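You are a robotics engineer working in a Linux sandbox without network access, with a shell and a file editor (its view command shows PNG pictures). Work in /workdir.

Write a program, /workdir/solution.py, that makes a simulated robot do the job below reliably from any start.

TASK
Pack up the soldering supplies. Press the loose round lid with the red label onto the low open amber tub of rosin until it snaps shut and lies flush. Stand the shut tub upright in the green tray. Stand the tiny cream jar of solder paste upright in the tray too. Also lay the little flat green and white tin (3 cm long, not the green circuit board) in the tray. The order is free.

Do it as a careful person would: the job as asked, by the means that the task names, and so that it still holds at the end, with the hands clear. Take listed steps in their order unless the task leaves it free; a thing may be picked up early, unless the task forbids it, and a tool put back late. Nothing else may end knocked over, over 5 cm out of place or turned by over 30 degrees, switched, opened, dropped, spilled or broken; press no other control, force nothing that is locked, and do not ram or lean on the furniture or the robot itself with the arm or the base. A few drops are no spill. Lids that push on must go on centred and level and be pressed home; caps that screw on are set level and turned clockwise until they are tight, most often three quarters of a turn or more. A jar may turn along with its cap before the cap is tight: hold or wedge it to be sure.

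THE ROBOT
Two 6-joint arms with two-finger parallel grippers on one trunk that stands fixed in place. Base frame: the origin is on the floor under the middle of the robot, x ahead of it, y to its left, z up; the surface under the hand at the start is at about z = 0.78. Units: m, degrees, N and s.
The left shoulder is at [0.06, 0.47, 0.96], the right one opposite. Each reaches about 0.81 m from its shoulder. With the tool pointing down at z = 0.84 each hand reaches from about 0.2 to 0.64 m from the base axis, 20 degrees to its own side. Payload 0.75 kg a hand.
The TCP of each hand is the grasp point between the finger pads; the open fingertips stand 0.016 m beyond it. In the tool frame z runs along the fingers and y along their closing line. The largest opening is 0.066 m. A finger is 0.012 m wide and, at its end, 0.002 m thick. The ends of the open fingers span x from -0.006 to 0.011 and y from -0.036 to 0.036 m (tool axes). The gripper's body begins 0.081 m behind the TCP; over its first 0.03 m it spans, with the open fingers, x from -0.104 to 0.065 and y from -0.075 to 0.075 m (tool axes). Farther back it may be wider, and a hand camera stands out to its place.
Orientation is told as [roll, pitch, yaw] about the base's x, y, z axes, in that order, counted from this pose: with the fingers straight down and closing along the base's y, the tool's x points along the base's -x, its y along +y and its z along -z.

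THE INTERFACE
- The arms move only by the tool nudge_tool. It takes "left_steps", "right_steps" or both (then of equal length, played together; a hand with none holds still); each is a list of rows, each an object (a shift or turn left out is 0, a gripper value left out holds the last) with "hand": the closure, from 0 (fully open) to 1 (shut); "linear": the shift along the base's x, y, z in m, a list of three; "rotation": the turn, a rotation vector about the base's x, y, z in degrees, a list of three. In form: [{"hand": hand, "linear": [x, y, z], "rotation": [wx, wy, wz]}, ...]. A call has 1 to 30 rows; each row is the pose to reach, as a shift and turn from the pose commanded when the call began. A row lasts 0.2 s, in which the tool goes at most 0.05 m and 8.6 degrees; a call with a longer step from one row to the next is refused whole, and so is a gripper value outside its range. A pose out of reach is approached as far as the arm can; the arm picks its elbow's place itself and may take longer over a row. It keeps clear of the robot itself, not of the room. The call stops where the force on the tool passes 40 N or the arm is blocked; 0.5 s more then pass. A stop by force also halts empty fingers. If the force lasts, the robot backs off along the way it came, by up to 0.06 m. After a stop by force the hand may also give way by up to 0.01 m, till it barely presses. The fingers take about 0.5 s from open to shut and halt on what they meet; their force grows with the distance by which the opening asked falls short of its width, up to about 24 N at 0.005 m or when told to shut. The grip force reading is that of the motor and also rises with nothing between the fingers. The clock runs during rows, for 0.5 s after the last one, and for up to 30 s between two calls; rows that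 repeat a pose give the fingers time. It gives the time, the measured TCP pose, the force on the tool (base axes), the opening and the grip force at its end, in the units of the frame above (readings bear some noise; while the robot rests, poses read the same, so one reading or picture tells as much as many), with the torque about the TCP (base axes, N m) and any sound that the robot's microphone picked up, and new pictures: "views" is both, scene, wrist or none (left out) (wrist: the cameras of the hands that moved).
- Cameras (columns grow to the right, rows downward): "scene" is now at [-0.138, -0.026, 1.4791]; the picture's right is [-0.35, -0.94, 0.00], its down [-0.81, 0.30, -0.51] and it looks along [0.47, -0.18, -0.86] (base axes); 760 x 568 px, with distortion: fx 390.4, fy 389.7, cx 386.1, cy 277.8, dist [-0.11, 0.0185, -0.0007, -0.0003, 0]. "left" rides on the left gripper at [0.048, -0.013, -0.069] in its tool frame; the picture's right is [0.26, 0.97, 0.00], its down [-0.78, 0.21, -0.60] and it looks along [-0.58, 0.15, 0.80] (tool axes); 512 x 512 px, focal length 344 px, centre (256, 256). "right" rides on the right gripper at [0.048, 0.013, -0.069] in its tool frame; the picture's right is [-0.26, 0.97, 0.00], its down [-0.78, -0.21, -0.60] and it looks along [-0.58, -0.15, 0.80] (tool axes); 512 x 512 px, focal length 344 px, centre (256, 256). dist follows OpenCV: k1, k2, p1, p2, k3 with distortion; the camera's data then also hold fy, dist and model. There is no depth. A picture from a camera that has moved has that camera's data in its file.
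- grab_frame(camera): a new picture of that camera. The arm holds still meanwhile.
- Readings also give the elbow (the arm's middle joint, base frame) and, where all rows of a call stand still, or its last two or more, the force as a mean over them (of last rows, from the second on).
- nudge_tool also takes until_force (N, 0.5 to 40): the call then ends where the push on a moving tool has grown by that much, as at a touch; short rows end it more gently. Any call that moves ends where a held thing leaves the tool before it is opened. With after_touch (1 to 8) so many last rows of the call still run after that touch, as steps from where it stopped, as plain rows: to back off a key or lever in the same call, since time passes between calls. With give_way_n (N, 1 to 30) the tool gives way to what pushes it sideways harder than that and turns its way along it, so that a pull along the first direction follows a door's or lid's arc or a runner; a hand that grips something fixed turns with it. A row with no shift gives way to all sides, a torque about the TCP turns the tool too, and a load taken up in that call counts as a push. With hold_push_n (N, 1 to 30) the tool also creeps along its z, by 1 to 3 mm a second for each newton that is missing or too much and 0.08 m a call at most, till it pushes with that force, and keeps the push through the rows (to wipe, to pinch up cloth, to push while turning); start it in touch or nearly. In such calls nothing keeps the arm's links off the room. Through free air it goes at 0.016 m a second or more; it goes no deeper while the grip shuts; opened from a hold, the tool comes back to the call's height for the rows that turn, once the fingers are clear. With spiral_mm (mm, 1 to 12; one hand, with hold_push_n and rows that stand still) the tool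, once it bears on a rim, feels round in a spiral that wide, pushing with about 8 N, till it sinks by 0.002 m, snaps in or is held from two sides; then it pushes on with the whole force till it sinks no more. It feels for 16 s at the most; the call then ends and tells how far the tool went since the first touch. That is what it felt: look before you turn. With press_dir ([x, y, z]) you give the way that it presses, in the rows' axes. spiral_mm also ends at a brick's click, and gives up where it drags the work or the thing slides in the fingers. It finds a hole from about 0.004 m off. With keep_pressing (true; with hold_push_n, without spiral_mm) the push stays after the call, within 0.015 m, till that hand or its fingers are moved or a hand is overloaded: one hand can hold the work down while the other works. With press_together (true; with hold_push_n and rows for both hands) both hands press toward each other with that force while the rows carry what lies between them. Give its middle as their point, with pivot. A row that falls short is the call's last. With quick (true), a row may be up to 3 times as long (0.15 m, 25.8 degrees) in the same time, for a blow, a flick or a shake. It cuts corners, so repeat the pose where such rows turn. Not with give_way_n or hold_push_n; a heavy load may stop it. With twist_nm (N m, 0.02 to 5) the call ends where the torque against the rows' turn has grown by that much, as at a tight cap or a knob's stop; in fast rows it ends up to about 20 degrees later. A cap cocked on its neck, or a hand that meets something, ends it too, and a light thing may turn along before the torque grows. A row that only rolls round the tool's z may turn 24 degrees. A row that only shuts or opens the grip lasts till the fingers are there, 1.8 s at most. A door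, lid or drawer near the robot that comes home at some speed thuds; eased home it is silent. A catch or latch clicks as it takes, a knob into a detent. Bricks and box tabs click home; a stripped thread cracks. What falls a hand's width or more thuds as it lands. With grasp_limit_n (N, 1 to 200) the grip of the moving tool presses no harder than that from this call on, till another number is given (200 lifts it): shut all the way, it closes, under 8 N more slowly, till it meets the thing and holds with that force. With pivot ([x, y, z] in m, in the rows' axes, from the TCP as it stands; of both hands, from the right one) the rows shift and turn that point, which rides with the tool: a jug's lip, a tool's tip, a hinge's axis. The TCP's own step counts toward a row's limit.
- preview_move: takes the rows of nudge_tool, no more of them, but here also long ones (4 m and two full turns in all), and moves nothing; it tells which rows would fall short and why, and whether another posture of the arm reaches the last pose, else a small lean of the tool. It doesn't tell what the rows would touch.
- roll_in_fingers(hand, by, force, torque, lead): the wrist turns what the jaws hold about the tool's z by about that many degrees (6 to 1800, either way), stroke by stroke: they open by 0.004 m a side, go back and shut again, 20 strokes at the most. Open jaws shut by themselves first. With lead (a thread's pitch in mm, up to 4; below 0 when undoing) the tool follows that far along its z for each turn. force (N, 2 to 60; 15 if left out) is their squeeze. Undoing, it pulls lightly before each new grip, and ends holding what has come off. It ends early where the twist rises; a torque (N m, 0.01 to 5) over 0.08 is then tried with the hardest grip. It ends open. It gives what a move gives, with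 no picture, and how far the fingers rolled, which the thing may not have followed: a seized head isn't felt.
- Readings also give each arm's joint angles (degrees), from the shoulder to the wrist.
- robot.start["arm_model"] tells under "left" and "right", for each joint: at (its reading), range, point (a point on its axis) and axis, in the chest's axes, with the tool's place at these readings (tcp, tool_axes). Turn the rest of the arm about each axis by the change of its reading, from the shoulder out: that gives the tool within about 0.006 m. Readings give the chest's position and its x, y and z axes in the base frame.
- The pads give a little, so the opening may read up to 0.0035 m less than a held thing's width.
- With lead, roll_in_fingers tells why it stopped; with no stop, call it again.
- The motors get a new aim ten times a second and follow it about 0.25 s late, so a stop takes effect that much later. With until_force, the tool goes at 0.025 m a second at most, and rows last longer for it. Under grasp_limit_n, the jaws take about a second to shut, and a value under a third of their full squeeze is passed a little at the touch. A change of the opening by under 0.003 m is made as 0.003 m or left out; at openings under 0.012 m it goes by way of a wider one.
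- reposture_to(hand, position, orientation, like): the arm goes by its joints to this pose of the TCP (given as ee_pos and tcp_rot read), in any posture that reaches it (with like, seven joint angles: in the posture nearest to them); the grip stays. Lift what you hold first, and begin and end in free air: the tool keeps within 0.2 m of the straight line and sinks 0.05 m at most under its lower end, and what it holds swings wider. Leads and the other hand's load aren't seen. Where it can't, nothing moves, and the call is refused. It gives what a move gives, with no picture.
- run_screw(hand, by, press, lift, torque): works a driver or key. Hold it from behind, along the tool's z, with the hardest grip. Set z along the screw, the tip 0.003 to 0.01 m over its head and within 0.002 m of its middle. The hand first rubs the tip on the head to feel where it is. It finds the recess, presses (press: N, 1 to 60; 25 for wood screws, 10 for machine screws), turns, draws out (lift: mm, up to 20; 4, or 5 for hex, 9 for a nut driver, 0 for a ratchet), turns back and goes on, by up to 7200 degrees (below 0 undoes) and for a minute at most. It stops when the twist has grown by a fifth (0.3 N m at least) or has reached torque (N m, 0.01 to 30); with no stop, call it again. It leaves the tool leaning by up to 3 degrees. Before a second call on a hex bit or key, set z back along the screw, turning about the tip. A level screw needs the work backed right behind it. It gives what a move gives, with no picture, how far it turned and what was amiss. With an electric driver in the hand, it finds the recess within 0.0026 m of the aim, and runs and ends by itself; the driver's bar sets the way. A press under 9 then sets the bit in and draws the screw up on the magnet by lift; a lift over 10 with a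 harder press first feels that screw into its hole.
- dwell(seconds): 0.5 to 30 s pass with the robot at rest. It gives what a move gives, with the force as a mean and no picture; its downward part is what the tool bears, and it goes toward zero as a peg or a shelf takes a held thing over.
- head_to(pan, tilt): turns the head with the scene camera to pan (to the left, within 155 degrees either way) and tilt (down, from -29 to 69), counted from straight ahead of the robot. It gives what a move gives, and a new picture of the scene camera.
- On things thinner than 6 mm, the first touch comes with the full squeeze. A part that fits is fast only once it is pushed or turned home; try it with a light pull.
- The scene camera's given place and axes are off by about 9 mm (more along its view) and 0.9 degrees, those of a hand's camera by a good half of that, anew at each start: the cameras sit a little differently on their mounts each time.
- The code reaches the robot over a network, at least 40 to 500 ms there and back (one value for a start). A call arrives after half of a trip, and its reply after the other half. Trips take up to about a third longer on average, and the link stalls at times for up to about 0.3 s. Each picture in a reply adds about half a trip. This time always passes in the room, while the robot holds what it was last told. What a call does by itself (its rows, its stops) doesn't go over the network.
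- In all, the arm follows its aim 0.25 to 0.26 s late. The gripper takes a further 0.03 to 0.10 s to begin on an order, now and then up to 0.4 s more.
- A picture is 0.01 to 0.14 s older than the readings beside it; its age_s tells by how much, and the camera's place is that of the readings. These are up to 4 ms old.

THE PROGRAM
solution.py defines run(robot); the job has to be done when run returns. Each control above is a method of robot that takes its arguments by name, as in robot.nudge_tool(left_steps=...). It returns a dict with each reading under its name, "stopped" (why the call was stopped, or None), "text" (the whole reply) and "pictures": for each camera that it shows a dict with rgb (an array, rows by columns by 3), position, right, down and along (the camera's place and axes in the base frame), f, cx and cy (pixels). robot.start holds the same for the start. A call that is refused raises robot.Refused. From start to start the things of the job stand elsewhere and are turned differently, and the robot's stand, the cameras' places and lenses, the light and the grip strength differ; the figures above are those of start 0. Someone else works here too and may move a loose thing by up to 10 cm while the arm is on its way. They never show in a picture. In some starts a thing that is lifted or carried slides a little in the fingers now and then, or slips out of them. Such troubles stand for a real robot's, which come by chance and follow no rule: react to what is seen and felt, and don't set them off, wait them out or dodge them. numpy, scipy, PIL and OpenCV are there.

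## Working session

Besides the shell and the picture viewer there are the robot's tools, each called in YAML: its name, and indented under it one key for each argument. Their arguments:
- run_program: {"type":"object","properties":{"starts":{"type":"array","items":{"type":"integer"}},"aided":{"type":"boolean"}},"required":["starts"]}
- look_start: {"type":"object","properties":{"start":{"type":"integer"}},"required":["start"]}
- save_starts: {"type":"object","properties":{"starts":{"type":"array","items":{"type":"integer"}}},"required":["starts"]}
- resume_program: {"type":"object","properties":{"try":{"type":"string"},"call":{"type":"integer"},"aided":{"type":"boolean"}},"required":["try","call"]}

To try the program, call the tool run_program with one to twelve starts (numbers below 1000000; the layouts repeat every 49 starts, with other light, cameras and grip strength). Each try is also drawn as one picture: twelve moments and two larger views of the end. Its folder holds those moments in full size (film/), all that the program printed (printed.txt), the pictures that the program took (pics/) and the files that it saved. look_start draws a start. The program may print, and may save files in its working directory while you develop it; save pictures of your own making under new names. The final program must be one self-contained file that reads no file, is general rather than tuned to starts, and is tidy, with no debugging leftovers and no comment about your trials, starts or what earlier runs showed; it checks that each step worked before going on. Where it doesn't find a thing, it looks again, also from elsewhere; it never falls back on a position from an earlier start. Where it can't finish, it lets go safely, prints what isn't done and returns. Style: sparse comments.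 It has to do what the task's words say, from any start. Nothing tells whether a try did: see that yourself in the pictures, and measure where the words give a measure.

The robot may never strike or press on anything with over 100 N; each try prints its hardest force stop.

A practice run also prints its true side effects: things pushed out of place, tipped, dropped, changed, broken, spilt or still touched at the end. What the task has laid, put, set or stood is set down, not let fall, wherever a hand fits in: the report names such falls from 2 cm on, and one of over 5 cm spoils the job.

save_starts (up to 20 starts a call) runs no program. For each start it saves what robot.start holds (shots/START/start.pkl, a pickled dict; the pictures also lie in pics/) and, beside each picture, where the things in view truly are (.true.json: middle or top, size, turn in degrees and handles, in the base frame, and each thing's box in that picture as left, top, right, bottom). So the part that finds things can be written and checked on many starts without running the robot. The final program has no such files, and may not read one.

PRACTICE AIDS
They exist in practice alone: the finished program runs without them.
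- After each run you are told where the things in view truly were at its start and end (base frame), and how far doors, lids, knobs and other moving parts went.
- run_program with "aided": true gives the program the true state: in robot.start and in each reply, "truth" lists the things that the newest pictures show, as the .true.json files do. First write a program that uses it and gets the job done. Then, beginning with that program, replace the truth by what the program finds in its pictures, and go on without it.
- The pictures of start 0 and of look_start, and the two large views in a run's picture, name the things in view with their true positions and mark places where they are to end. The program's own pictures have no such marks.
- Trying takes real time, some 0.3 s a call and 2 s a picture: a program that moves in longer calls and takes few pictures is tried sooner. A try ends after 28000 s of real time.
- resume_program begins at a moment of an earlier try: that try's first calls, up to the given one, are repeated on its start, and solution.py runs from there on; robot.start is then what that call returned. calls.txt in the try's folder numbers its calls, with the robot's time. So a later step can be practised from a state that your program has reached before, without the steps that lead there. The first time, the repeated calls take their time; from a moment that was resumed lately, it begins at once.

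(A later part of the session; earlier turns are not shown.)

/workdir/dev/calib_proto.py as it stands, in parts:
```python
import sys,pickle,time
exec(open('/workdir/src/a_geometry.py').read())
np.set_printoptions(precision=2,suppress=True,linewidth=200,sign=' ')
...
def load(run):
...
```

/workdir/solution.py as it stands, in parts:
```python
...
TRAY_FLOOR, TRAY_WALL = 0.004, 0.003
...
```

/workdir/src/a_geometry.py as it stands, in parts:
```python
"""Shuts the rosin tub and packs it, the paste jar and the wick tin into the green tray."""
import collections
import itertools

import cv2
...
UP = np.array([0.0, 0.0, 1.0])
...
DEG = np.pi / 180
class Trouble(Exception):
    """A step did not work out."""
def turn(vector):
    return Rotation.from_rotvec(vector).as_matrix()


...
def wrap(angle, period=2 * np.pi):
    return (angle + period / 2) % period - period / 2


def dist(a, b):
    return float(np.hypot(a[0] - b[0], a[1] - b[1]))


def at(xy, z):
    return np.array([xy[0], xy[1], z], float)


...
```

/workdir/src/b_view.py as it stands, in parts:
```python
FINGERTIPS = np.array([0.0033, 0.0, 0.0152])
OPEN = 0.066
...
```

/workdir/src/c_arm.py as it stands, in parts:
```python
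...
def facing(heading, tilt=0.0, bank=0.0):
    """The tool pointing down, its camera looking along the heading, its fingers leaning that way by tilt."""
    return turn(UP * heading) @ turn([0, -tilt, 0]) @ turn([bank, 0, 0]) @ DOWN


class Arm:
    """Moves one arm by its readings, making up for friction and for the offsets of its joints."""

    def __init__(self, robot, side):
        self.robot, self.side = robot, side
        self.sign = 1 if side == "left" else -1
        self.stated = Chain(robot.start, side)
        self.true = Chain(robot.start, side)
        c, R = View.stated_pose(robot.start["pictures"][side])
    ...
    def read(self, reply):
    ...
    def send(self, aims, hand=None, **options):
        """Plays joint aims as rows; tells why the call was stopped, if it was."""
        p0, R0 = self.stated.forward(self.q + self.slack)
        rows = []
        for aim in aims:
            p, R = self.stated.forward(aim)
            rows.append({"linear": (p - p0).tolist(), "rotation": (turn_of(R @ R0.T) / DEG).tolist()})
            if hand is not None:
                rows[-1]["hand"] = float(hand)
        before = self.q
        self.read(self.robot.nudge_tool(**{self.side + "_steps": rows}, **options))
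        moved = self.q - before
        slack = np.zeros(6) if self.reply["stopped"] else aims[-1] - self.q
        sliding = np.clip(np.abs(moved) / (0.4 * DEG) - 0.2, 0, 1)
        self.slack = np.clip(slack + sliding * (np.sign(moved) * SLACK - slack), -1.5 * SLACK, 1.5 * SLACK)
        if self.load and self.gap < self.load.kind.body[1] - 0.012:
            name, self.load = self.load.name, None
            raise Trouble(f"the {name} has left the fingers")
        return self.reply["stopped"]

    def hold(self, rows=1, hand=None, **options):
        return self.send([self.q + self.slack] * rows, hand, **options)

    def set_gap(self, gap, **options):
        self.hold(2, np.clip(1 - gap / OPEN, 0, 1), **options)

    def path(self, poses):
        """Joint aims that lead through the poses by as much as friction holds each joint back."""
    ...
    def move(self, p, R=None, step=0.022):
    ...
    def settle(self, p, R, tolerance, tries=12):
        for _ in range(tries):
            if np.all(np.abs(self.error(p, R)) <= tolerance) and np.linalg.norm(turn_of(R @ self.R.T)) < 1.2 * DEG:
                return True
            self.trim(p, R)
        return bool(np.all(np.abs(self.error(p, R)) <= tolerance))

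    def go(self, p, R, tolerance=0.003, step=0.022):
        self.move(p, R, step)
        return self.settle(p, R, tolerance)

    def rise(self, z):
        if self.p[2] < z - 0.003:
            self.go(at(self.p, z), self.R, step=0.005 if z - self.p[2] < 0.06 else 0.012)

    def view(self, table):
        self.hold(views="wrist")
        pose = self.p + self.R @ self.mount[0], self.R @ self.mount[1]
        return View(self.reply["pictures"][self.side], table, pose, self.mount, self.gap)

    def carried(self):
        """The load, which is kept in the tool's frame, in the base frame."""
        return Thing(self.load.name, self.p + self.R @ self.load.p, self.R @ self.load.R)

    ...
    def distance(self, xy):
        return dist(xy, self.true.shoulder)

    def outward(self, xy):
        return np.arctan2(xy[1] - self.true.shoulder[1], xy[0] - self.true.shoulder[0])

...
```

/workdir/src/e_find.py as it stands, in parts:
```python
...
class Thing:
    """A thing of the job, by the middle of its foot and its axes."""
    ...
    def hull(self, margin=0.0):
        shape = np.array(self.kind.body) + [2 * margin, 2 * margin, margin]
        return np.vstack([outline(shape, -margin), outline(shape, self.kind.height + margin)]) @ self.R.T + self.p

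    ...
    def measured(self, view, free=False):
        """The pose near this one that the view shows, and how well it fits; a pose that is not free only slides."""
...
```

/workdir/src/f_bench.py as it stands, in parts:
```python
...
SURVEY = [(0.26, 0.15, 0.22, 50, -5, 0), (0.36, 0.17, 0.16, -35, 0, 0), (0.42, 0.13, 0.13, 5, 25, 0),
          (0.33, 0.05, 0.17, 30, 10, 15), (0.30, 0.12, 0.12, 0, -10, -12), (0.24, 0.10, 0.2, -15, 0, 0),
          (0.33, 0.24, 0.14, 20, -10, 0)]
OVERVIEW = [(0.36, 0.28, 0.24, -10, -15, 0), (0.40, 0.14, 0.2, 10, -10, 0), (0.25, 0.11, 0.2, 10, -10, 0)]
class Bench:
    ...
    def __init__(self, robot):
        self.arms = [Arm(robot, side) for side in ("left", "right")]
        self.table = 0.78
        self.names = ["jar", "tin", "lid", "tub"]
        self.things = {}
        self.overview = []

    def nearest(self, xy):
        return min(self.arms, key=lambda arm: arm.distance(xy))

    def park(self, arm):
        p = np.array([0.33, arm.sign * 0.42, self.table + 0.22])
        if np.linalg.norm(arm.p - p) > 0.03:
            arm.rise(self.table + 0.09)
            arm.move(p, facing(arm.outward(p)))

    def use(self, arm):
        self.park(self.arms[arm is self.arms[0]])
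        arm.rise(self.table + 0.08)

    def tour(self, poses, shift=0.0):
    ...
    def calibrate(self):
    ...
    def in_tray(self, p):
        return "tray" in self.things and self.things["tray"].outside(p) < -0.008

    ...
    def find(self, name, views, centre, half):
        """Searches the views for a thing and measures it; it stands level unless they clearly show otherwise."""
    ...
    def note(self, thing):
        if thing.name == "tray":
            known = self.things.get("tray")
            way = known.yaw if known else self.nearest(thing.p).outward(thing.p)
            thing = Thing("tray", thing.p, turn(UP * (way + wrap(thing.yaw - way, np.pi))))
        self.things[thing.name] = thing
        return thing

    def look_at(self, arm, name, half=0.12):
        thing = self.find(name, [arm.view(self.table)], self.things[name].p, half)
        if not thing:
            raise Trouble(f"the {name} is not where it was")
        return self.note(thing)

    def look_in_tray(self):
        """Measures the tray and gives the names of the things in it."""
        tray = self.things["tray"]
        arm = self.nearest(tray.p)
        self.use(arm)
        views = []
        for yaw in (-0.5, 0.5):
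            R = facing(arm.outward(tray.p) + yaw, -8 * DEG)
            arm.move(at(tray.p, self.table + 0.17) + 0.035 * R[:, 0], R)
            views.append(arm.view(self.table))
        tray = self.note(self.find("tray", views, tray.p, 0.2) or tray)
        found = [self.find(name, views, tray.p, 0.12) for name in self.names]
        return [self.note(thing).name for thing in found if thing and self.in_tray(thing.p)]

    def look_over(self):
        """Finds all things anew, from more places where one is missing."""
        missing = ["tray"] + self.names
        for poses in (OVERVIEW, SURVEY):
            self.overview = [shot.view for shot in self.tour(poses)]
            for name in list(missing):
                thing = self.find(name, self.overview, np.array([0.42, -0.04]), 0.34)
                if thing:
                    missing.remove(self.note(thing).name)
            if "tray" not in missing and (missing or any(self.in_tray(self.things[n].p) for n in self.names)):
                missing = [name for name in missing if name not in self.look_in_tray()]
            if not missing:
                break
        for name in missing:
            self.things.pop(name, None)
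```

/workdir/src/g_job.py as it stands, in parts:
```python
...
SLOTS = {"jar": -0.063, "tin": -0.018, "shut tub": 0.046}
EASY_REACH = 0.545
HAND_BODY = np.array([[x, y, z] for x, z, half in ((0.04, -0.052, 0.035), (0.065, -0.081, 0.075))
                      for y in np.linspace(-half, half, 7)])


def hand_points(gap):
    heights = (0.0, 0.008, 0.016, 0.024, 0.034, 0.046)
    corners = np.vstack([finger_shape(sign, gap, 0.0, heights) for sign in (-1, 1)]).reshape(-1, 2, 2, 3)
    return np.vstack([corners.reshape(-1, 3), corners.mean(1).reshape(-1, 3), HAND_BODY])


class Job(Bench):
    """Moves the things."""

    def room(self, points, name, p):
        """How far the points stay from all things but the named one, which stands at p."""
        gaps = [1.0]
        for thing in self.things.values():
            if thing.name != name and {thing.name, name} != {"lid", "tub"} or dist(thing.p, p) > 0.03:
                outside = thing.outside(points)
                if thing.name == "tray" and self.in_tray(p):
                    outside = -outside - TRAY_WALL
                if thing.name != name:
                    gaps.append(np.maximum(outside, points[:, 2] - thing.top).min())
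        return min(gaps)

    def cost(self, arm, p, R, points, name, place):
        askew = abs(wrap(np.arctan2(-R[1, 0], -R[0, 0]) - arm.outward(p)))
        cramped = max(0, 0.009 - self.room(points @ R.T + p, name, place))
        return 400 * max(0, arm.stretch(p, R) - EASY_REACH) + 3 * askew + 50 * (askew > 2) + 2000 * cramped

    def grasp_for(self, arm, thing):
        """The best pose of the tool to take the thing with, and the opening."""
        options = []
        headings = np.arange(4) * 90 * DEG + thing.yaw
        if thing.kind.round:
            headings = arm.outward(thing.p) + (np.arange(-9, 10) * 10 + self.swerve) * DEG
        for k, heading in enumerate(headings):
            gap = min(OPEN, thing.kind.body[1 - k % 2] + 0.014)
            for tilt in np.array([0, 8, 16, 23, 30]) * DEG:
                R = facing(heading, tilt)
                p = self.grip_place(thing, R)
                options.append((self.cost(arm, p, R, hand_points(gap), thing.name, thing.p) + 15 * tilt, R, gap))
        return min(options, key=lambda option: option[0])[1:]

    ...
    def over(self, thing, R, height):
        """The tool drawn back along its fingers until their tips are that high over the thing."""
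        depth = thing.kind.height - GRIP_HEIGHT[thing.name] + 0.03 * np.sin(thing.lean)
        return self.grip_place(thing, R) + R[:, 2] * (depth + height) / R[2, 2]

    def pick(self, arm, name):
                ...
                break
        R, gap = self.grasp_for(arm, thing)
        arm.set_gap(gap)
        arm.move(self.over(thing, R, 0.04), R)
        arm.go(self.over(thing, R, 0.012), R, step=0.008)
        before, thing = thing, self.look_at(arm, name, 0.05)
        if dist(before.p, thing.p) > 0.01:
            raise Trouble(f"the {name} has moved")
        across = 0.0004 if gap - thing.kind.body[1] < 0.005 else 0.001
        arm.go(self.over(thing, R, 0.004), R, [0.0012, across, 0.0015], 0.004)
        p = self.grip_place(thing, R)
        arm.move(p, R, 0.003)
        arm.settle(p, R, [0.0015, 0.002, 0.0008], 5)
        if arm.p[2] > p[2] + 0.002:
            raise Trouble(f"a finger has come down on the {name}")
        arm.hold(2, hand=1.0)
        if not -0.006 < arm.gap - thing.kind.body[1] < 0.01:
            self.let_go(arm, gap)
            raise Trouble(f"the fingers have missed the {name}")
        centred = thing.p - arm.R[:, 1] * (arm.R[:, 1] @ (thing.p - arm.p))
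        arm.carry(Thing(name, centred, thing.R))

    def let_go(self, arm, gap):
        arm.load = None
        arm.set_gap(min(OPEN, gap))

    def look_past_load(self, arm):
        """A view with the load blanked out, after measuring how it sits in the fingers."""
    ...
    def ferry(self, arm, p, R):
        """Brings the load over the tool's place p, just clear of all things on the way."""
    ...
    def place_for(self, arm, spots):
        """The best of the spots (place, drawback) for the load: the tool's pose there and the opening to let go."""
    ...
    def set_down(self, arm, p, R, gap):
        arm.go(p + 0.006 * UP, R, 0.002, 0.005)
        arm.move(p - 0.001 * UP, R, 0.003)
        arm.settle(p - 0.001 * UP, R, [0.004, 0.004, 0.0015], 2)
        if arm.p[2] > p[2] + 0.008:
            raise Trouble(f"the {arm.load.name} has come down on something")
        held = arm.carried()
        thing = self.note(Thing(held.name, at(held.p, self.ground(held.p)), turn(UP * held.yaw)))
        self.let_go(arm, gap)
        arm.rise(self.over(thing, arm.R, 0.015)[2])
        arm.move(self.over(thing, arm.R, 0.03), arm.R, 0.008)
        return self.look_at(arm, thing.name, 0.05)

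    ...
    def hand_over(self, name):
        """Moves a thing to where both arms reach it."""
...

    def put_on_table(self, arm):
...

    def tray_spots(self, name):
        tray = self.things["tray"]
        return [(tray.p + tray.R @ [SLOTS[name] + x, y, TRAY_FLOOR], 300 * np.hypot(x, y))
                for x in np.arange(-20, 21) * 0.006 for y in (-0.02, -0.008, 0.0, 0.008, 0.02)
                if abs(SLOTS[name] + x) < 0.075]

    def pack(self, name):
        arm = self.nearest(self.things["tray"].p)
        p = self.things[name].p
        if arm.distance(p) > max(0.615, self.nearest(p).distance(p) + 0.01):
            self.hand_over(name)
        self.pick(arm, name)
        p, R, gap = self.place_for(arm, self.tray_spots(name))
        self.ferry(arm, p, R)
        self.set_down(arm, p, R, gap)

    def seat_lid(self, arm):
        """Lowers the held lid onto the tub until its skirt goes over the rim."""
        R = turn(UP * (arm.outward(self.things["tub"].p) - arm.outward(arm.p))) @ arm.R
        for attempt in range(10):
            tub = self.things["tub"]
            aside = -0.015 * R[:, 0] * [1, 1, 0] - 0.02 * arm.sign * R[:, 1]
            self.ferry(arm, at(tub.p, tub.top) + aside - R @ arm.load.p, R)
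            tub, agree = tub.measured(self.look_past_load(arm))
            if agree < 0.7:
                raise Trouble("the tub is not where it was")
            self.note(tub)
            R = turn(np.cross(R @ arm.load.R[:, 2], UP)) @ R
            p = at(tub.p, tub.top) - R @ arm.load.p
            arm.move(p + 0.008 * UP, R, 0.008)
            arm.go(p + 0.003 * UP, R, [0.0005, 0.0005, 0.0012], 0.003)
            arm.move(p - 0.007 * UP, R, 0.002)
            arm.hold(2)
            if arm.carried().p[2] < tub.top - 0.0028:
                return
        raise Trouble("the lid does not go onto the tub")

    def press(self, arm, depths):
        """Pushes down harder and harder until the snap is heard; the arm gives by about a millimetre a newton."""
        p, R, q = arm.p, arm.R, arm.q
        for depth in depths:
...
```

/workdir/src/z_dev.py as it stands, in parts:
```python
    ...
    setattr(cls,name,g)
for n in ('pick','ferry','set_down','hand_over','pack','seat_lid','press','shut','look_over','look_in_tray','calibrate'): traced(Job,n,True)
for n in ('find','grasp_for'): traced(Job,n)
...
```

```bash
cd /workdir && cat runs/015*/rig.txt; cat runs/015*/printed.txt | tail -5; sed -n '/shut()/,/pack(shut/p' runs/014*/trace.txt | grep -v "cand\|free" | cut -c1-150 | tail -62
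```

```text
   moved [ 0.3 -0.3] agree 1.00 lean -0.4 load [ 3.5 -0.1 15.5]
0 mode 0 yaw 5 err [ 1.5 -1.  -1.6] depth 1.8 11  seen depth 2.0 lean 6.4 rel yaw 33.0
   moved [ 0.9 -0.2] agree 1.00 lean -7.2 load [  4.1   0.   15.3]
1 mode 1 yaw -8 err [ 5.7  0.8 -0. ] depth 4.1 4  seen depth 3.8 lean 0.1 rel yaw 21.0
   moved [ 0.7 -0.9] agree 1.00 lean -7.2 load [  4.1   0.   15.4]
2 mode 2 yaw -17 err [ 8.9  1.   0.2] depth -0.0 5  seen depth 0.1 lean 1.7 rel yaw 11.0
   moved [-1.4  2.6] agree 0.88 lean -9.5 load [  4.3   0.1  15.3]
3 mode 0 yaw -17 err [ 0.8 -0.1 -3.6] depth 3.4 16  seen depth 3.7 lean 0.7 rel yaw 10.0
   moved [ 0.4  1.8] agree 1.00 lean -11.3 load [ 5.2 -0.1 23.3]
4 mode 1 yaw 11 err [ 3.8 -1.3 -3.8] depth 3.7 11  seen depth 3.9 lean 0.4 rel yaw 5.0
   moved [ 0.7  1.3] agree 1.00 lean -12.1 load [ 5.2 -0.1 23.1]
5 mode 2 yaw 15 err [ 3.8 -0.1 -3.8] depth 3.8 7  seen depth 3.8 lean 0.3 rel yaw 8.0
   moved [ 0.6  1.1] agree 1.00 lean -12.4 load [ 5.3 -0.1 23.2]
6 mode 0 yaw 4 err [ 2.5  0.2 -0.1] depth 0.9 8  seen depth 2.3 lean 6.2 rel yaw 34.0
   moved [-1.1  1.3] agree 0.97 lean -19.7 load [ 6.5 -0.2 23.3]
7 mode 1 yaw 8 err [ 5.  -1.1 -3.9] depth 3.9 9  seen depth 3.4 lean 0.5 rel yaw 1.0
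   moved [ 0.3  1.1] agree 1.00 lean -19.7 load [ 6.5 -0.2 23.3]
8 mode 2 yaw 2 err [ 4.1 -0.6 -3.6] depth 3.6 9  seen depth 3.9 lean 0.4 rel yaw 28.0
   moved [-0.  1.] agree 0.97 lean -20.0 load [ 6.7 -0.1 23.4]
9 mode 0 yaw 16 err [ 0.8  0.3 -0.9] depth 4.0 10  seen depth 3.8 lean 0.4 rel yaw 6.0
   moved [ 1.1  0.8] agree 0.92 lean -20.3 load [ 6.7 -0.1 23.4]
10 mode 1 yaw 11 err [ 6.1 -0.6 -3.8] depth 3.8 6  seen depth 3.8 lean 0.4 rel yaw 35.0
   moved [ 0.3  1.3] agree 1.00 lean -20.9 load [ 6.8 -0.1 23.4]
                ~~~~~^^^^^^^^^^^^^^^^^^^^
  File "solution.py", line 330, in send
    raise Trouble(f"the {name} has left the fingers")
<run_path>.Trouble: the lid has left the fingers

  [132] set_down(left, [286.8  -2.2 803.5], R(h-69,t8), 0.066) -> <tub [287.7  -1.2 780.8] yaw -0 lean 0.0>
 [132] pick(left, lid)
  [133] move([ 285.4    5.5  860.8], R(h-69,t8), 0.005) None n=1  err [ 1.5  0.7  1.2] F [-1.  2. -8.]
  [133] settle([ 285.4    5.5  860.8], R(h-69,t8), 0.003) True n=0  err [ 1.5  0.7  1.2] F [-1.  2. -8.]
  [134] set_gap(0.066) None n=1  p [ 286.9    3.9  862.6] gap 0.0655 F [-1.  1. -9.]
  [134] grasp_for(left, <lid [ 329.7   97.2  780.8] yaw 0 lean 0.0>) -> (R(h-54,t0),0.066)
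  [135] move([ 331.6   94.5  869. ], R(h-54,t0)) None n=1  err [ 0.1  0.4  0.5] F [ 10. -15.  -4.]
   [136] measured(view32) -> (<lid [ 329.4   97.4  780.8] yaw 0 lean 0.0>,1)
  [136] find(lid, (view32), [ 329.7   97.2  780.8], 0.12) -> <lid [ 329.4   97.4  780.8] yaw 0 lean 0.0>
  [136] grasp_for(left, <lid [ 329.4   97.4  780.8] yaw 0 lean 0.0>) -> (R(h-54,t0),0.066)
  [137] set_gap(0.066) None n=1  p [ 332.5   96.2  869.7] gap 0.0655 F [  8. -12.  -4.]
  [138] move([ 331.4   94.8  844. ], R(h-54,t0)) None n=1  err [-2.3 -1.4  0.2] F [ 2. -2.  6.]
  [139] move([ 331.4   94.8  816. ], R(h-54,t0), 0.008) None n=1  err [-1.4  0.4  0.3] F [ 2. -4.  5.]
  [139] settle([ 331.4   94.8  816. ], R(h-54,t0), 0.003) True n=0  err [-1.4  0.4  0.3] F [ 2. -4.  5.]
   [140] measured(view33) -> (<lid [ 329.1   97.5  780.8] yaw 0 lean 0.0>,1)
  [140] find(lid, (view33), [ 329.4   97.4  780.8], 0.05) -> <lid [ 329.1   97.5  780.8] yaw 0 lean 0.0>
  [141] move([ 331.1   94.8  808. ], R(h-54,t0), 0.004) None n=1  err [ 0.4  0.7 -1.7] F [ 1. -1.  5.]
  [142] settle([ 331.1   94.8  808. ], R(h-54,t0), (0.0012,0.0004,0.0015)) True n=1  err [ 0.2  0.2 -0.1] F [-7. 10. -2.]
  [143] move([ 331.1   94.8  797.5], R(h-54,t0), 0.003) None n=1  err [-1.   0.2  0.4] F [ 3. -3.  5.]
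  [143] settle([ 331.1   94.8  797.5], R(h-54,t0), (0.0015,0.002,0.0008), 5) True n=0  err [-1.   0.2  0.4] F [ 3. -3.  5.]
  [144] grip 0.0605 [ 331.3   96.   797.4]
 [144] seat_lid(left)
  [144] ferry(left, [277.2 -25.7 818.8], R(h-64,t0))
   [145] move([ 331.3   96.   830.8], R(h-54,t0), 0.005) None n=1  err [ 3.4 -0.3  3.2] F [-2.  1. -9.]
   [146] settle([ 331.3   96.   830.8], R(h-54,t0), 0.003) True n=1  err [-0.9 -0.2 -2.6] F [  7. -10.  -3.]
   [147] move([277.2 -25.7 830.8], R(h-64,t0), 0.012) None n=1  err [-1.1  1.6 -2.6] F [-9. 21.  0.]
   [147] settle([277.2 -25.7 830.8], R(h-64,t0), 0.003) True n=0  err [-1.1  1.6 -2.6] F [-9. 21.  0.]
  [148] measured(view34) -> (<tub [288.   -1.2 780.8] yaw -0 lean 0.0>,0.8913)
  [149] move([289.1  -3.3 826.8], R(h-64,t0), 0.008) None n=1  err [ 1.9 -0.1 -0.4] F [ 11. -22.  -4.]
  [150] move([289.1  -3.3 821.8], R(h-64,t0), 0.003) None n=1  err [-1.2  0.1  0.8] F [ 10. -21.  -3.]
  [155] settle([289.1  -3.3 821.8], R(h-64,t0), (0.0005,0.0005,0.0012)) True n=5  err [-0.1  0.2 -0.1] F [-6. 12.  0.]
  [156] move([289.1  -3.3 811.8], R(h-64,t0), 0.002) None n=1  err [ 2.8  0.4  6. ] F [-4.  8.  8.]
  [157] ferry(left, [277.6 -25.5 818.8], R(h-64,t0))
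   [158] move([290.7  -5.5 830.8], R(h-64,t1), 0.005) None n=1  err [-1.7  0.5 -5.1] F [-2.  2. -9.]
   [159] settle([290.7  -5.5 830.8], R(h-64,t1), 0.003) True n=1  err [-0.2 -0.3 -0.1] F [ 11. -22.  -3.]
   [160] move([277.6 -25.5 830.8], R(h-64,t0), 0.012) None n=1  err [-1.8  0.6 -1.1] F [-9. 21.  0.]
   [160] settle([277.6 -25.5 830.8], R(h-64,t0), 0.003) True n=0  err [-1.8  0.6 -1.1] F [-9. 21.  0.]
  [161] measured(view35) -> (<tub [288.1  -0.8 780.8] yaw -0 lean 0.0>,0.8889)
  [162] move([288.8  -2.1 826.9], R(h-64,t6), 0.008) None n=1  err [-0.3  0.6  1.2] F [  9. -20.  -4.]
  [163] move([288.8  -2.1 821.9], R(h-64,t6), 0.003) None n=1  err [-1.3  0.8 -2. ] F [ 1. -2.  5.]
  [164] settle([288.8  -2.1 821.9], R(h-64,t6), (0.0005,0.0005,0.0012)) True n=1  err [ 0.3  0.  -0.6] F [-6. 13. -2.]
  [165] move([288.8  -2.1 811.9], R(h-64,t6), 0.002) None n=1  err [ 0.7  0.2  5.2] F [ 3. -3.  9.]
  [166] ferry(left, [277.2 -24.3 818.7], R(h-64,t6))
   [167] move([289.3  -2.8 830.9], R(h-64,t7), 0.005) None n=1  err [ 3.3 -0.4  2.3] F [-1.  1. -8.]
   [168] settle([289.3  -2.8 830.9], R(h-64,t7), 0.003) True n=1  err [-0.5  0.3 -0.2] F [  7. -15.  -3.]
   [169] move([277.2 -24.3 830.9], R(h-64,t6), 0.012) None n=1  err [-0.2 -0.4 -1.1] F [-9. 20.  0.]
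   [169] settle([277.2 -24.3 830.9], R(h-64,t6), 0.003) True n=0  err [-0.2 -0.4 -1.1] F [-9. 20.  0.]
  [170] measured(view36) -> (<tub [289.1  -2.1 780.8] yaw -0 lean 0.0>,0.7551)
  [171] move([289.1  -2.5 826.9], R(h-64,t12), 0.008) None n=1  err [ 1.1 -0.   2.2] F [  9. -19.  -4.]
  [172] move([289.1  -2.5 821.9], R(h-64,t12), 0.003) None n=1  err [-1.3  0.9 -0.8] F [ 3. -4.  6.]
  [177] settle([289.1  -2.5 821.9], R(h-64,t12), (0.0005,0.0005,0.0012)) True n=5  err [-0.3 -0.1  0.1] F [ 4. -7.  3.]
  [178] move([289.1  -2.5 811.9], R(h-64,t12), 0.002) None n=1  err [-1.3 -0.2  2.8] F [-4. 10.  9.]
 [179] press(left, (0.005,0.009,0.013))
  [181] !! None snap [289.7  -4.7 813.3] 0.0605
  [182] move([289.7  -4.7 813.8], R(h-65,t12)) None n=1  err [ 0.4 -0.2 -0.3] F [-7. 15.  4.]
 [182] press(left, (0.005,0.009,0.013)) -> True
 [183] set_gap(0.066) None n=1  p [288.5  -3.5 807.8] gap 0.066 F [-4.  9.  3.]
 [184] move([288.5  -3.5 836.4], R(h-64,t12), 0.005) None n=1  err [ 0.1  0.3 -0.2] F [-0.  3. -9.]
 [184] settle([288.5  -3.5 836.4], R(h-64,t12), 0.003) True n=0  err [ 0.1  0.3 -0.2] F [-0.  3. -9.]
  [185] measured(view37) -> (<shut tub [289.3  -4.9 780.8] yaw -0 lean 0.0>,1)
 [185] find(shut tub, (view37), [289.6  -4.7 780.8], 0.05) -> <shut tub [289.3  -4.9 780.8] yaw -0 lean 0.0>
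[185] pack(shut tub)
```

```bash
cd /workdir && python3 - <<'E'
def sub(path,a,b):
    s=open(path).read(); assert s.count(a)==1,(path,a,s.count(a)); open(path,'w').write(s.replace(a,b))
p='src/f_bench.py'
sub(p,'''        self.things = {}
        self.overview = []
''','''        self.things = {}
        self.tray_yaw = None
        self.overview, self.vacated = [], []
''')
sub(p,'''            known = self.things.get("tray")
            way = known.yaw if known else self.nearest(thing.p).outward(thing.p)
            thing = Thing("tray", thing.p, turn(UP * (way + wrap(thing.yaw - way, np.pi))))
''','''            way = self.nearest(thing.p).outward(thing.p) if self.tray_yaw is None else self.tray_yaw
            self.tray_yaw = way + wrap(thing.yaw - way, np.pi)
            thing = Thing("tray", thing.p, turn(UP * self.tray_yaw))
''')
s=open(p).read()
s=s[:s.index('    def look_in_tray')]+'''    def look_in_tray(self):
        """Measures the tray and what is in it anew."""
        tray = self.things["tray"]
        arm = self.nearest(tray.p)
        self.use(arm)
        views = []
        for yaw in (-0.5, 0.5):
            R = facing(arm.outward(tray.p) + yaw, -8 * DEG)
            arm.move(at(tray.p, self.table + 0.17) + 0.035 * R[:, 0], R)
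            views.append(arm.view(self.table))
        self.things = {name: thing for name, thing in self.things.items()
                       if name == "tray" or not self.in_tray(thing.p)}
        tray = self.note(self.find("tray", views, tray.p, 0.19) or tray)
        for name in self.missing():
            thing = self.find(name, views, tray.p, 0.12)
            if thing:
                self.note(thing)

    def missing(self):
        return [name for name in ["tray"] + self.names if name not in self.things]

    def look_over(self):
        """Finds all things anew, from more places where one is missing."""
        self.things, self.vacated = {}, []
        for poses in (OVERVIEW, SURVEY):
            self.overview = [shot.view for shot in self.tour(poses)]
            for name in self.missing():
                thing = self.find(name, self.overview, np.array([0.42, -0.04]), 0.34)
                if thing:
                    self.note(thing)
            if "tray" in self.things and (self.missing() or any(self.in_tray(self.things[n].p) for n in self.names)):
                self.look_in_tray()
            if not self.missing():
                return

    def place_of(self, name):
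        if name not in self.things:
            raise Trouble(f"the {name} is not in sight")
        return self.things[name].p
'''
open(p,'w').write(s)

p='src/g_job.py'
sub(p,'''EASY_REACH = 0.545
''','''EASY_REACH = 0.545
# The lid's way onto the rim, near edge first: ahead and up in mm, tilt in degrees.
HOOK = np.array([[-3, 5, 6], [-3, 0.5, 6], [2, 0, 6], [4, -3, 2], [5, -5.5, 0]])
''')
sub(p,'''    """Moves the things."""

''','''    """Moves the things."""

    def __init__(self, robot):
        super().__init__(robot)
        self.tried = collections.defaultdict(list)

''')
sub(p,'''            if thing.name != name and {thing.name, name} != {"lid", "tub"} or dist(thing.p, p) > 0.03:
                outside = thing.outside(points)
                if thing.name == "tray" and self.in_tray(p):
                    outside = -outside - TRAY_WALL
                if thing.name != name:
                    gaps.append(np.maximum(outside, points[:, 2] - thing.top).min())
''','''            if thing.name != name:
                outside = thing.outside(points)
                if thing.name == "tray" and self.in_tray(p):
                    outside = -outside - TRAY_WALL
                gaps.append(np.maximum(outside, points[:, 2] - thing.top).min())
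''')
sub(p,'''            headings = arm.outward(thing.p) + (np.arange(-9, 10) * 10 + self.swerve) * DEG
        for k, heading in enumerate(headings):
            gap = min(OPEN, thing.kind.body[1 - k % 2] + 0.014)
''','''            headings = arm.outward(thing.p) + np.arange(-9, 10) * 10 * DEG
        for k, heading in enumerate(headings):
            gap = min(OPEN, thing.kind.body[1 - k % 2] + 0.014)
            drawback = 60 * abs(facing(heading)[:, 1] @ thing.R[:, 2])
            drawback += sum(8 * (abs(wrap(heading - failed)) < 25 * DEG) for failed in self.tried[thing.name])
''')
sub(p,'''                options.append((self.cost(arm, p, R, hand_points(gap), thing.name, thing.p) + 15 * tilt, R, gap))
''','''                cost = self.cost(arm, p, R, hand_points(gap), thing.name, thing.p)
                options.append((cost + drawback + 15 * tilt, R, gap))
''')
sub(p,'''np.arctan2(-R[1, 0], -R[0, 0]) - arm.outward(p)''','''heading_of(R) - arm.outward(p)''')
sub(p,'''        across = 0.0004 if gap''','''        self.tried[name].append(heading_of(R))
        across = 0.0004 if gap''')
sub(p,'''        centred = thing.p''','''        self.tried[name].pop()
        self.vacated.append((thing.p, thing.kind.body[1] / 2 + 0.02))
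        centred = thing.p''')
sub(p,'''        arm.go(p + 0.006 * UP, R, 0.002, 0.005)
        arm.move(p - 0.001 * UP, R, 0.003)
        arm.settle(p - 0.001 * UP, R, [0.004, 0.004, 0.0015], 2)
''','''        arm.go(p + 0.006 * UP, R, 0.002, 0.005)
        arm.move(p, R, 0.003)
        arm.settle(p, R, [0.005, 0.005, 0.0015], 2)
''')
s=open(p).read()
s=s[:s.index('    def tray_spots')]+'''    def tray_spots(self, name):
        """Places in the tray; the small things keep to one half of it."""
        tray = self.things["tray"]
        along = np.arange(-0.075, 0.061 if name == "shut tub" else -0.005, 0.003)
        return [(tray.p + tray.R @ [x, y, TRAY_FLOOR], 300 * np.hypot(x - SLOTS[name], y))
                for x in along for y in (-0.022, -0.008, 0.0, 0.008, 0.022)]

    def pack(self, name):
        arm, p = self.nearest(self.place_of("tray")), self.place_of(name)
        if arm.distance(p) > max(0.615, self.nearest(p).distance(p) + 0.01):
            self.hand_over(name)
        self.pick(arm, name)
        p, R, gap = self.place_for(arm, self.tray_spots(name))
        self.ferry(arm, p, R)
        self.set_down(arm, p, R, gap)

    def lid_pose(self, arm, R, ahead, up, tilt):
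        tub = self.things["tub"]
        tilted = turn(-tilt * DEG * R[:, 1]) @ R
        return at(tub.p, tub.top + up / 1000) + ahead / 1000 * np.cross(R[:, 1], UP) - tilted @ arm.load.p, tilted

    def seat_lid(self, arm):
        """Hooks the held lid over the tub's rim and levels it there."""
        R = turn(UP * (arm.outward(self.things["tub"].p) - arm.outward(arm.p))) @ arm.R
        for _ in range(4):
            p, R = self.lid_pose(arm, R, 15, 0, 0)
            self.ferry(arm, p - 0.02 * arm.sign * R[:, 1], R)
            tub, agree = self.things["tub"].measured(self.look_past_load(arm))
            if agree < 0.65:
                raise Trouble("the tub is not where it was")
            self.note(tub)
            if arm.load.p[2] > FINGERTIPS[2] + 0.005 or arm.load.R[2, 2] > -np.cos(17 * DEG):
                raise Trouble("the lid sits badly in the fingers")
            R = turn(np.cross(R @ arm.load.R[:, 2], UP)) @ R
            arm.move(*self.lid_pose(arm, R, *HOOK[0] + [0, 7, 0]), 0.008)
            arm.go(*self.lid_pose(arm, R, *HOOK[0]), [0.001, 0.0006, 0.001], 0.003)
            keys = np.vstack([np.linspace(a, b, 5)[1:] for a, b in zip(HOOK, HOOK[1:])])
            arm.send(arm.path([self.lid_pose(arm, R, *key) for key in keys]))
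            arm.hold(2)
            self.look_past_load(arm)
            lid = arm.carried()
            if "snap" in arm.heard or lid.p[2] < tub.top - 0.0026 and lid.lean < 3.5 * DEG:
                return
        raise Trouble("the lid does not go onto the tub")

    @staticmethod
    def press(arm, depths):
        """Pushes down harder and harder until the snap is heard; the arm gives by about a millimetre a newton."""
        for depth in depths:
            if "snap" not in arm.heard:
                shares = (0.2, 0.4, 0.6, 0.8, 1, 1, 1, 0.6, 0.3, 0.1, 0.1)
                arm.send(arm.path([(arm.p - share * depth * UP, arm.R) for share in shares]))

    def press_with_fingertips(self, arm, lid):
        R = facing(heading_of(arm.R))
        p = at(lid.p, lid.top) - R @ FINGERTIPS
        arm.hold(2, hand=1.0)
        arm.go(p + 0.006 * UP, R, 0.0015, 0.005)
        arm.move(p, R, 0.002)
        self.press(arm, (0.014, 0.024, 0.034))
        arm.rise(p[2] + 0.015)
        arm.set_gap(OPEN)

    def shut(self):
        arm = self.nearest(self.place_of("lid"))
        if "tub" not in self.things and self.things["lid"].p[2] > self.table + 0.008:
            self.hand_over("lid")
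        if max(each.distance(self.place_of("tub")) for each in self.arms) > 0.565:
            self.hand_over("tub")
        self.pick(arm, "lid")
        arm.heard = ""
        self.seat_lid(arm)
        self.press(arm, (0.011, 0.017))
        lid = arm.carried()
        self.let_go(arm, OPEN)
        arm.rise(self.over(lid, arm.R, 0.015)[2])
        if "snap" not in arm.heard:
            self.press_with_fingertips(arm, lid)
        if "snap" not in arm.heard:
            raise Trouble("the lid has not snapped shut")
        self.names = ["jar", "tin", "shut tub"]
        del self.things["lid"], self.things["tub"]
        self.note(Thing("shut tub", at(lid.p, self.table), np.eye(3)))
        self.look_at(arm, "shut tub", 0.05)

    def packed(self, name):
        thing, tray = self.things.get(name), self.things.get("tray")
        if not thing or not tray:
            return False
        stands = thing.lean < 8 * DEG and abs(thing.p[2] - self.table - TRAY_FLOOR) < 0.004
        slot = tray.p + tray.R @ [SLOTS["shut tub"], 0, 0]
        in_the_way = name != "shut tub" and thing.outside(slot) < 0.034 and not self.packed("shut tub")
        return stands and tray.outside(thing.hull()).max() < 0 and not in_the_way

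    def undone(self):
        return [name for name in SLOTS if not self.packed(name)]

    def free_hand(self, arm):
        """Sets down what the hand still holds and lifts it clear."""
        with contextlib.suppress(Trouble):
            if arm.load:
                self.put_on_table(arm)
        with contextlib.suppress(Trouble):
            while arm.load and arm.carried().p[2] > self.table + 0.002:
                if not arm.go(arm.p - 0.005 * UP, arm.R, [0.005, 0.005, 0.002]):
                    break
        if arm.load:
            self.let_go(arm, arm.gap + 0.012)
        arm.rise(self.table + 0.08)
        arm.set_gap(OPEN)

    def work(self):
        failures, name = collections.Counter(), None
        self.calibrate()
        self.look_over()
        for _ in range(16):
            try:
                for name in sorted(self.undone(), key=lambda each: failures[each] // 3):
                    if name not in self.names:
                        self.shut()
                    self.pack(name)
                self.look_in_tray()
                if not self.undone():
                    return
            except Trouble as trouble:
                print(f"Trying again: {trouble}.")
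                failures[name] += 1
                for arm in self.arms:
                    self.free_hand(arm)
            self.look_over()


def run(robot):
    job = Job(robot)
    try:
        job.work()
    except Trouble as trouble:
        print(f"Giving up: {trouble}.")
    for arm in job.arms:
        with contextlib.suppress(Trouble):
            job.free_hand(arm)
            job.park(arm)
    if "shut tub" not in job.names:
        print("Not done: the tub is not shut.")
    for name in job.undone():
        print(f"Not done: the {name} is not in the tray.")
'''
open(p,'w').write(s)
sub('src/a_geometry.py','import collections\n','import collections\nimport contextlib\n')
p='src/c_arm.py'
sub(p,'''class Arm:''','''def heading_of(R):
    return np.arctan2(-R[0, 1], R[1, 1])


class Arm:''')
sub(p,'''        self.read(self.robot.nudge_tool(**{self.side + "_steps": rows}, **options))
''','''        try:
            self.read(self.robot.nudge_tool(**{self.side + "_steps": rows}, **options))
        except self.robot.Refused as refusal:
            raise Trouble(f"a move was refused ({refusal})") from refusal
''')
E
cat > dev/z_tail.py <<'E'
_run=run
def run(robot):
    try: _run(robot)
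    except Exception: print(traceback.format_exc()[-900:])
    finally: pickle.dump(VIEWS,open('views.pkl','wb'))
E
sed -i "s/'look_in_tray','calibrate')/'look_in_tray','calibrate','free_hand','press_with_fingertips')/; s/'seat_lid','press',/'seat_lid',/" dev/z_head.py
cat dev/z_head.py dev/z_tail.py > src/z_dev.py; ./build.sh dev; cat > dev/tr.sh <<'E'
#!/bin/bash
# usage: tr.sh run-glob : condensed trace
for d in /workdir/runs/$1; do echo "== $d"; grep -E "TROUBLE|!!|pack\(|shut\(\)|hand_over|look_over|free_hand|fingertips|ferry|grip " $d/trace.txt | grep -v -- "->" | cut -c1-${2:-140}; done
E
chmod +x dev/tr.sh
```

```text
(no output)
```

run_program:
  starts: [0,6,35]

```text
start 0: the program ran to its end; ended at 411 s after 197 calls; force stops 0; side effects: none; picture: runs/016_start0/film.png
truly, at the start (base frame, m): rosin tub middle [0.368, 0.081, 0.791], turned 105.0 degrees; solder wick tin middle [0.335, -0.003, 0.783], turned -154.0 degrees; finished tray top [0.395, -0.15, 0.784], turned -56.0 degrees; solder paste jar middle [0.25, 0.01, 0.795], turned -90.0 degrees; lid middle [0.25, 0.01, 0.807], turned -90.0 degrees; lid middle [0.28, 0.15, 0.784], turned -90.0 degrees; tray for finished repairs middle [0.395, -0.15, 0.793], turned -56.0 degrees; soldering iron middle [0.515, 0.126, 0.811], turned 0.0 degrees; speaker board middle [0.475, 0.0, 0.781], turned -90.0 degrees; iron rest middle [0.515, 0.135, 0.8], turned -90.0 degrees; brass wool middle [0.625, 0.1, 0.794]; brass wool pot middle [0.625, 0.1, 0.795], turned -90.0 degrees
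truly, at the end (base frame, m): rosin tub middle [0.43, -0.121, 0.795], turned 122.0 degrees; solder wick tin middle [0.378, -0.157, 0.787], turned -140.0 degrees; finished tray top [0.394, -0.145, 0.784], turned -56.0 degrees; solder paste jar middle [0.344, -0.181, 0.799], turned -120.0 degrees; iron cord middle [0.502, 0.398, 0.786]; lid middle [0.344, -0.181, 0.811], turned -120.0 degrees; station heat knob middle [0.599, 0.414, 0.807], turned to -120.0 degrees (shut -120.0, open 120.0); SIM adapter middle [0.582, 0.423, 0.781], turned 4.0 degrees; tray for finished repairs middle [0.394, -0.145, 0.793], turned -56.0 degrees; lid middle [0.43, -0.121, 0.804], turned -84.0 degrees; plastic card middle [0.616, 0.456, 0.78], turned -178.0 degrees; soldering station middle [0.638, 0.394, 0.805], turned -148.0 degrees; sticker film middle [0.628, 0.504, 0.781], turned -166.0 degrees; soldering iron middle [0.515, 0.126, 0.811], turned 0.0 degrees; iron rest middle [0.515, 0.135, 0.8], turned -90.0 degrees; SIM adapter middle [0.646, 0.546, 0.78], turned -147.0 degrees
truly, parts that move: station heat knob turns from -120 (shut) to 120 (open) degrees: -120 at the start, -120 to -120 on the way, -120 at the end
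Trying again: the tub is not where it was.

start 6: the program ran to its end; ended at 2376 s after 967 calls; force stops 0; side effects: flux tub tipped; picture: runs/016_start6/film.png
truly, at the start (base frame, m): rosin tub middle [0.514, 0.081, 0.791], turned 68.0 degrees; solder wick tin middle [0.501, 0.002, 0.783], turned 94.0 degrees; finished tray top [0.519, -0.24, 0.784], turned 8.0 degrees; solder paste jar middle [0.35, -0.04, 0.795], turned -90.0 degrees; lid middle [0.38, 0.1, 0.784], turned -90.0 degrees; lid middle [0.35, -0.04, 0.807], turned -90.0 degrees; soldering iron middle [0.615, 0.076, 0.811], turned 0.0 degrees; tray for finished repairs middle [0.519, -0.24, 0.793], turned 8.0 degrees; iron rest middle [0.615, 0.085, 0.8], turned -90.0 degrees; speaker board middle [0.575, -0.05, 0.781], turned -90.0 degrees; iron cord middle [0.602, 0.348, 0.786]; brass wool middle [0.725, 0.05, 0.794]; brass wool pot middle [0.725, 0.05, 0.795], turned -90.0 degrees
truly, at the end (base frame, m): solder wick tin middle [0.531, -0.252, 0.787], turned 64.0 degrees; finished tray top [0.519, -0.24, 0.784], turned 9.0 degrees; solder paste jar middle [0.532, -0.302, 0.799], turned -59.0 degrees; lid middle [0.532, -0.302, 0.811], turned -59.0 degrees; tray for finished repairs middle [0.519, -0.24, 0.793], turned 9.0 degrees; iron cord middle [0.602, 0.348, 0.786]; lid middle [0.38, 0.1, 0.784], turned -90.0 degrees; SIM adapter middle [0.682, 0.373, 0.781], turned 4.0 degrees; station heat knob middle [0.699, 0.364, 0.807], turned to -120.0 degrees (shut -120.0, open 120.0); plastic card middle [0.716, 0.406, 0.78], turned -178.0 degrees
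truly, parts that move: station heat knob turns from -120 (shut) to 120 (open) degrees: -120 at the start, -120 to -120 on the way, -120 at the end; top drawer slides from 0 (shut) to 273 (open) mm: 0 at the start, 0 to 0 on the way, 0 at the end
Trying again: a finger has come down on the tub.
Trying again: the tub is not where it was.
Trying again: the tub is not in sight.
Trying again: the tub is not in sight.
Trying again: the tub is not in sight.
Trying again: the tub is not in sight.
Trying again: the tub is not in sight.
Trying again: the tub is not in sight.
Trying again: the tub is not in sight.
Trying again: the tub is not in sight.
Trying again: the tub is not in sight.
Trying again: the tub is not in sight.
Trying again: the tub is not in sight.
Trying again: the tub is not in sight.
Trying again: the tub is not in sight.
Trying again: the tub is not in sight.
Not done: the tub is not shut.
Not done: the shut tub is not in the tray.

start 35: the program ran to its end; ended at 406 s after 205 calls; force stops 0; side effects: none; picture: runs/016_start35/film.png
truly, at the start (base frame, m): rosin tub middle [0.486, 0.122, 0.791], turned -91.0 degrees; solder wick tin middle [0.46, 0.046, 0.783], turned -119.0 degrees; finished tray top [0.454, -0.182, 0.784], turned -7.0 degrees; solder paste jar middle [0.3, 0.01, 0.795], turned -90.0 degrees; lid middle [0.3, 0.01, 0.807], turned -90.0 degrees; lid middle [0.33, 0.15, 0.784], turned -90.0 degrees; tray for finished repairs middle [0.454, -0.182, 0.793], turned -7.0 degrees; soldering iron middle [0.565, 0.126, 0.811], turned 0.0 degrees; speaker board middle [0.525, 0.0, 0.781], turned -90.0 degrees; iron rest middle [0.565, 0.135, 0.8], turned -90.0 degrees
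truly, at the end (base frame, m): rosin tub middle [0.461, -0.14, 0.795], turned -150.0 degrees; solder wick tin middle [0.452, -0.201, 0.787], turned -119.0 degrees; finished tray top [0.454, -0.182, 0.784], turned -7.0 degrees; solder paste jar middle [0.446, -0.245, 0.799], turned -90.0 degrees; lid middle [0.446, -0.245, 0.811], turned -90.0 degrees; iron cord middle [0.552, 0.398, 0.786]; tray for finished repairs middle [0.454, -0.182, 0.793], turned -7.0 degrees; lid middle [0.461, -0.14, 0.804], turned -133.0 degrees; station heat knob middle [0.649, 0.414, 0.807], turned to -120.0 degrees (shut -120.0, open 120.0); plastic card middle [0.666, 0.456, 0.78], turned -178.0 degrees; soldering iron middle [0.565, 0.126, 0.811], turned 0.0 degrees; soldering station middle [0.688, 0.394, 0.805], turned -148.0 degrees; sticker film middle [0.678, 0.503, 0.781], turned -166.0 degrees; iron rest middle [0.565, 0.135, 0.8], turned -90.0 degrees
truly, parts that move: station heat knob turns from -120 (shut) to 120 (open) degrees: -120 at the start, -120 to -120 on the way, -120 at the end; top drawer slides from 0 (shut) to 273 (open) mm: 0 at the start, 0 to 0 on the way, 0 at the end
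```

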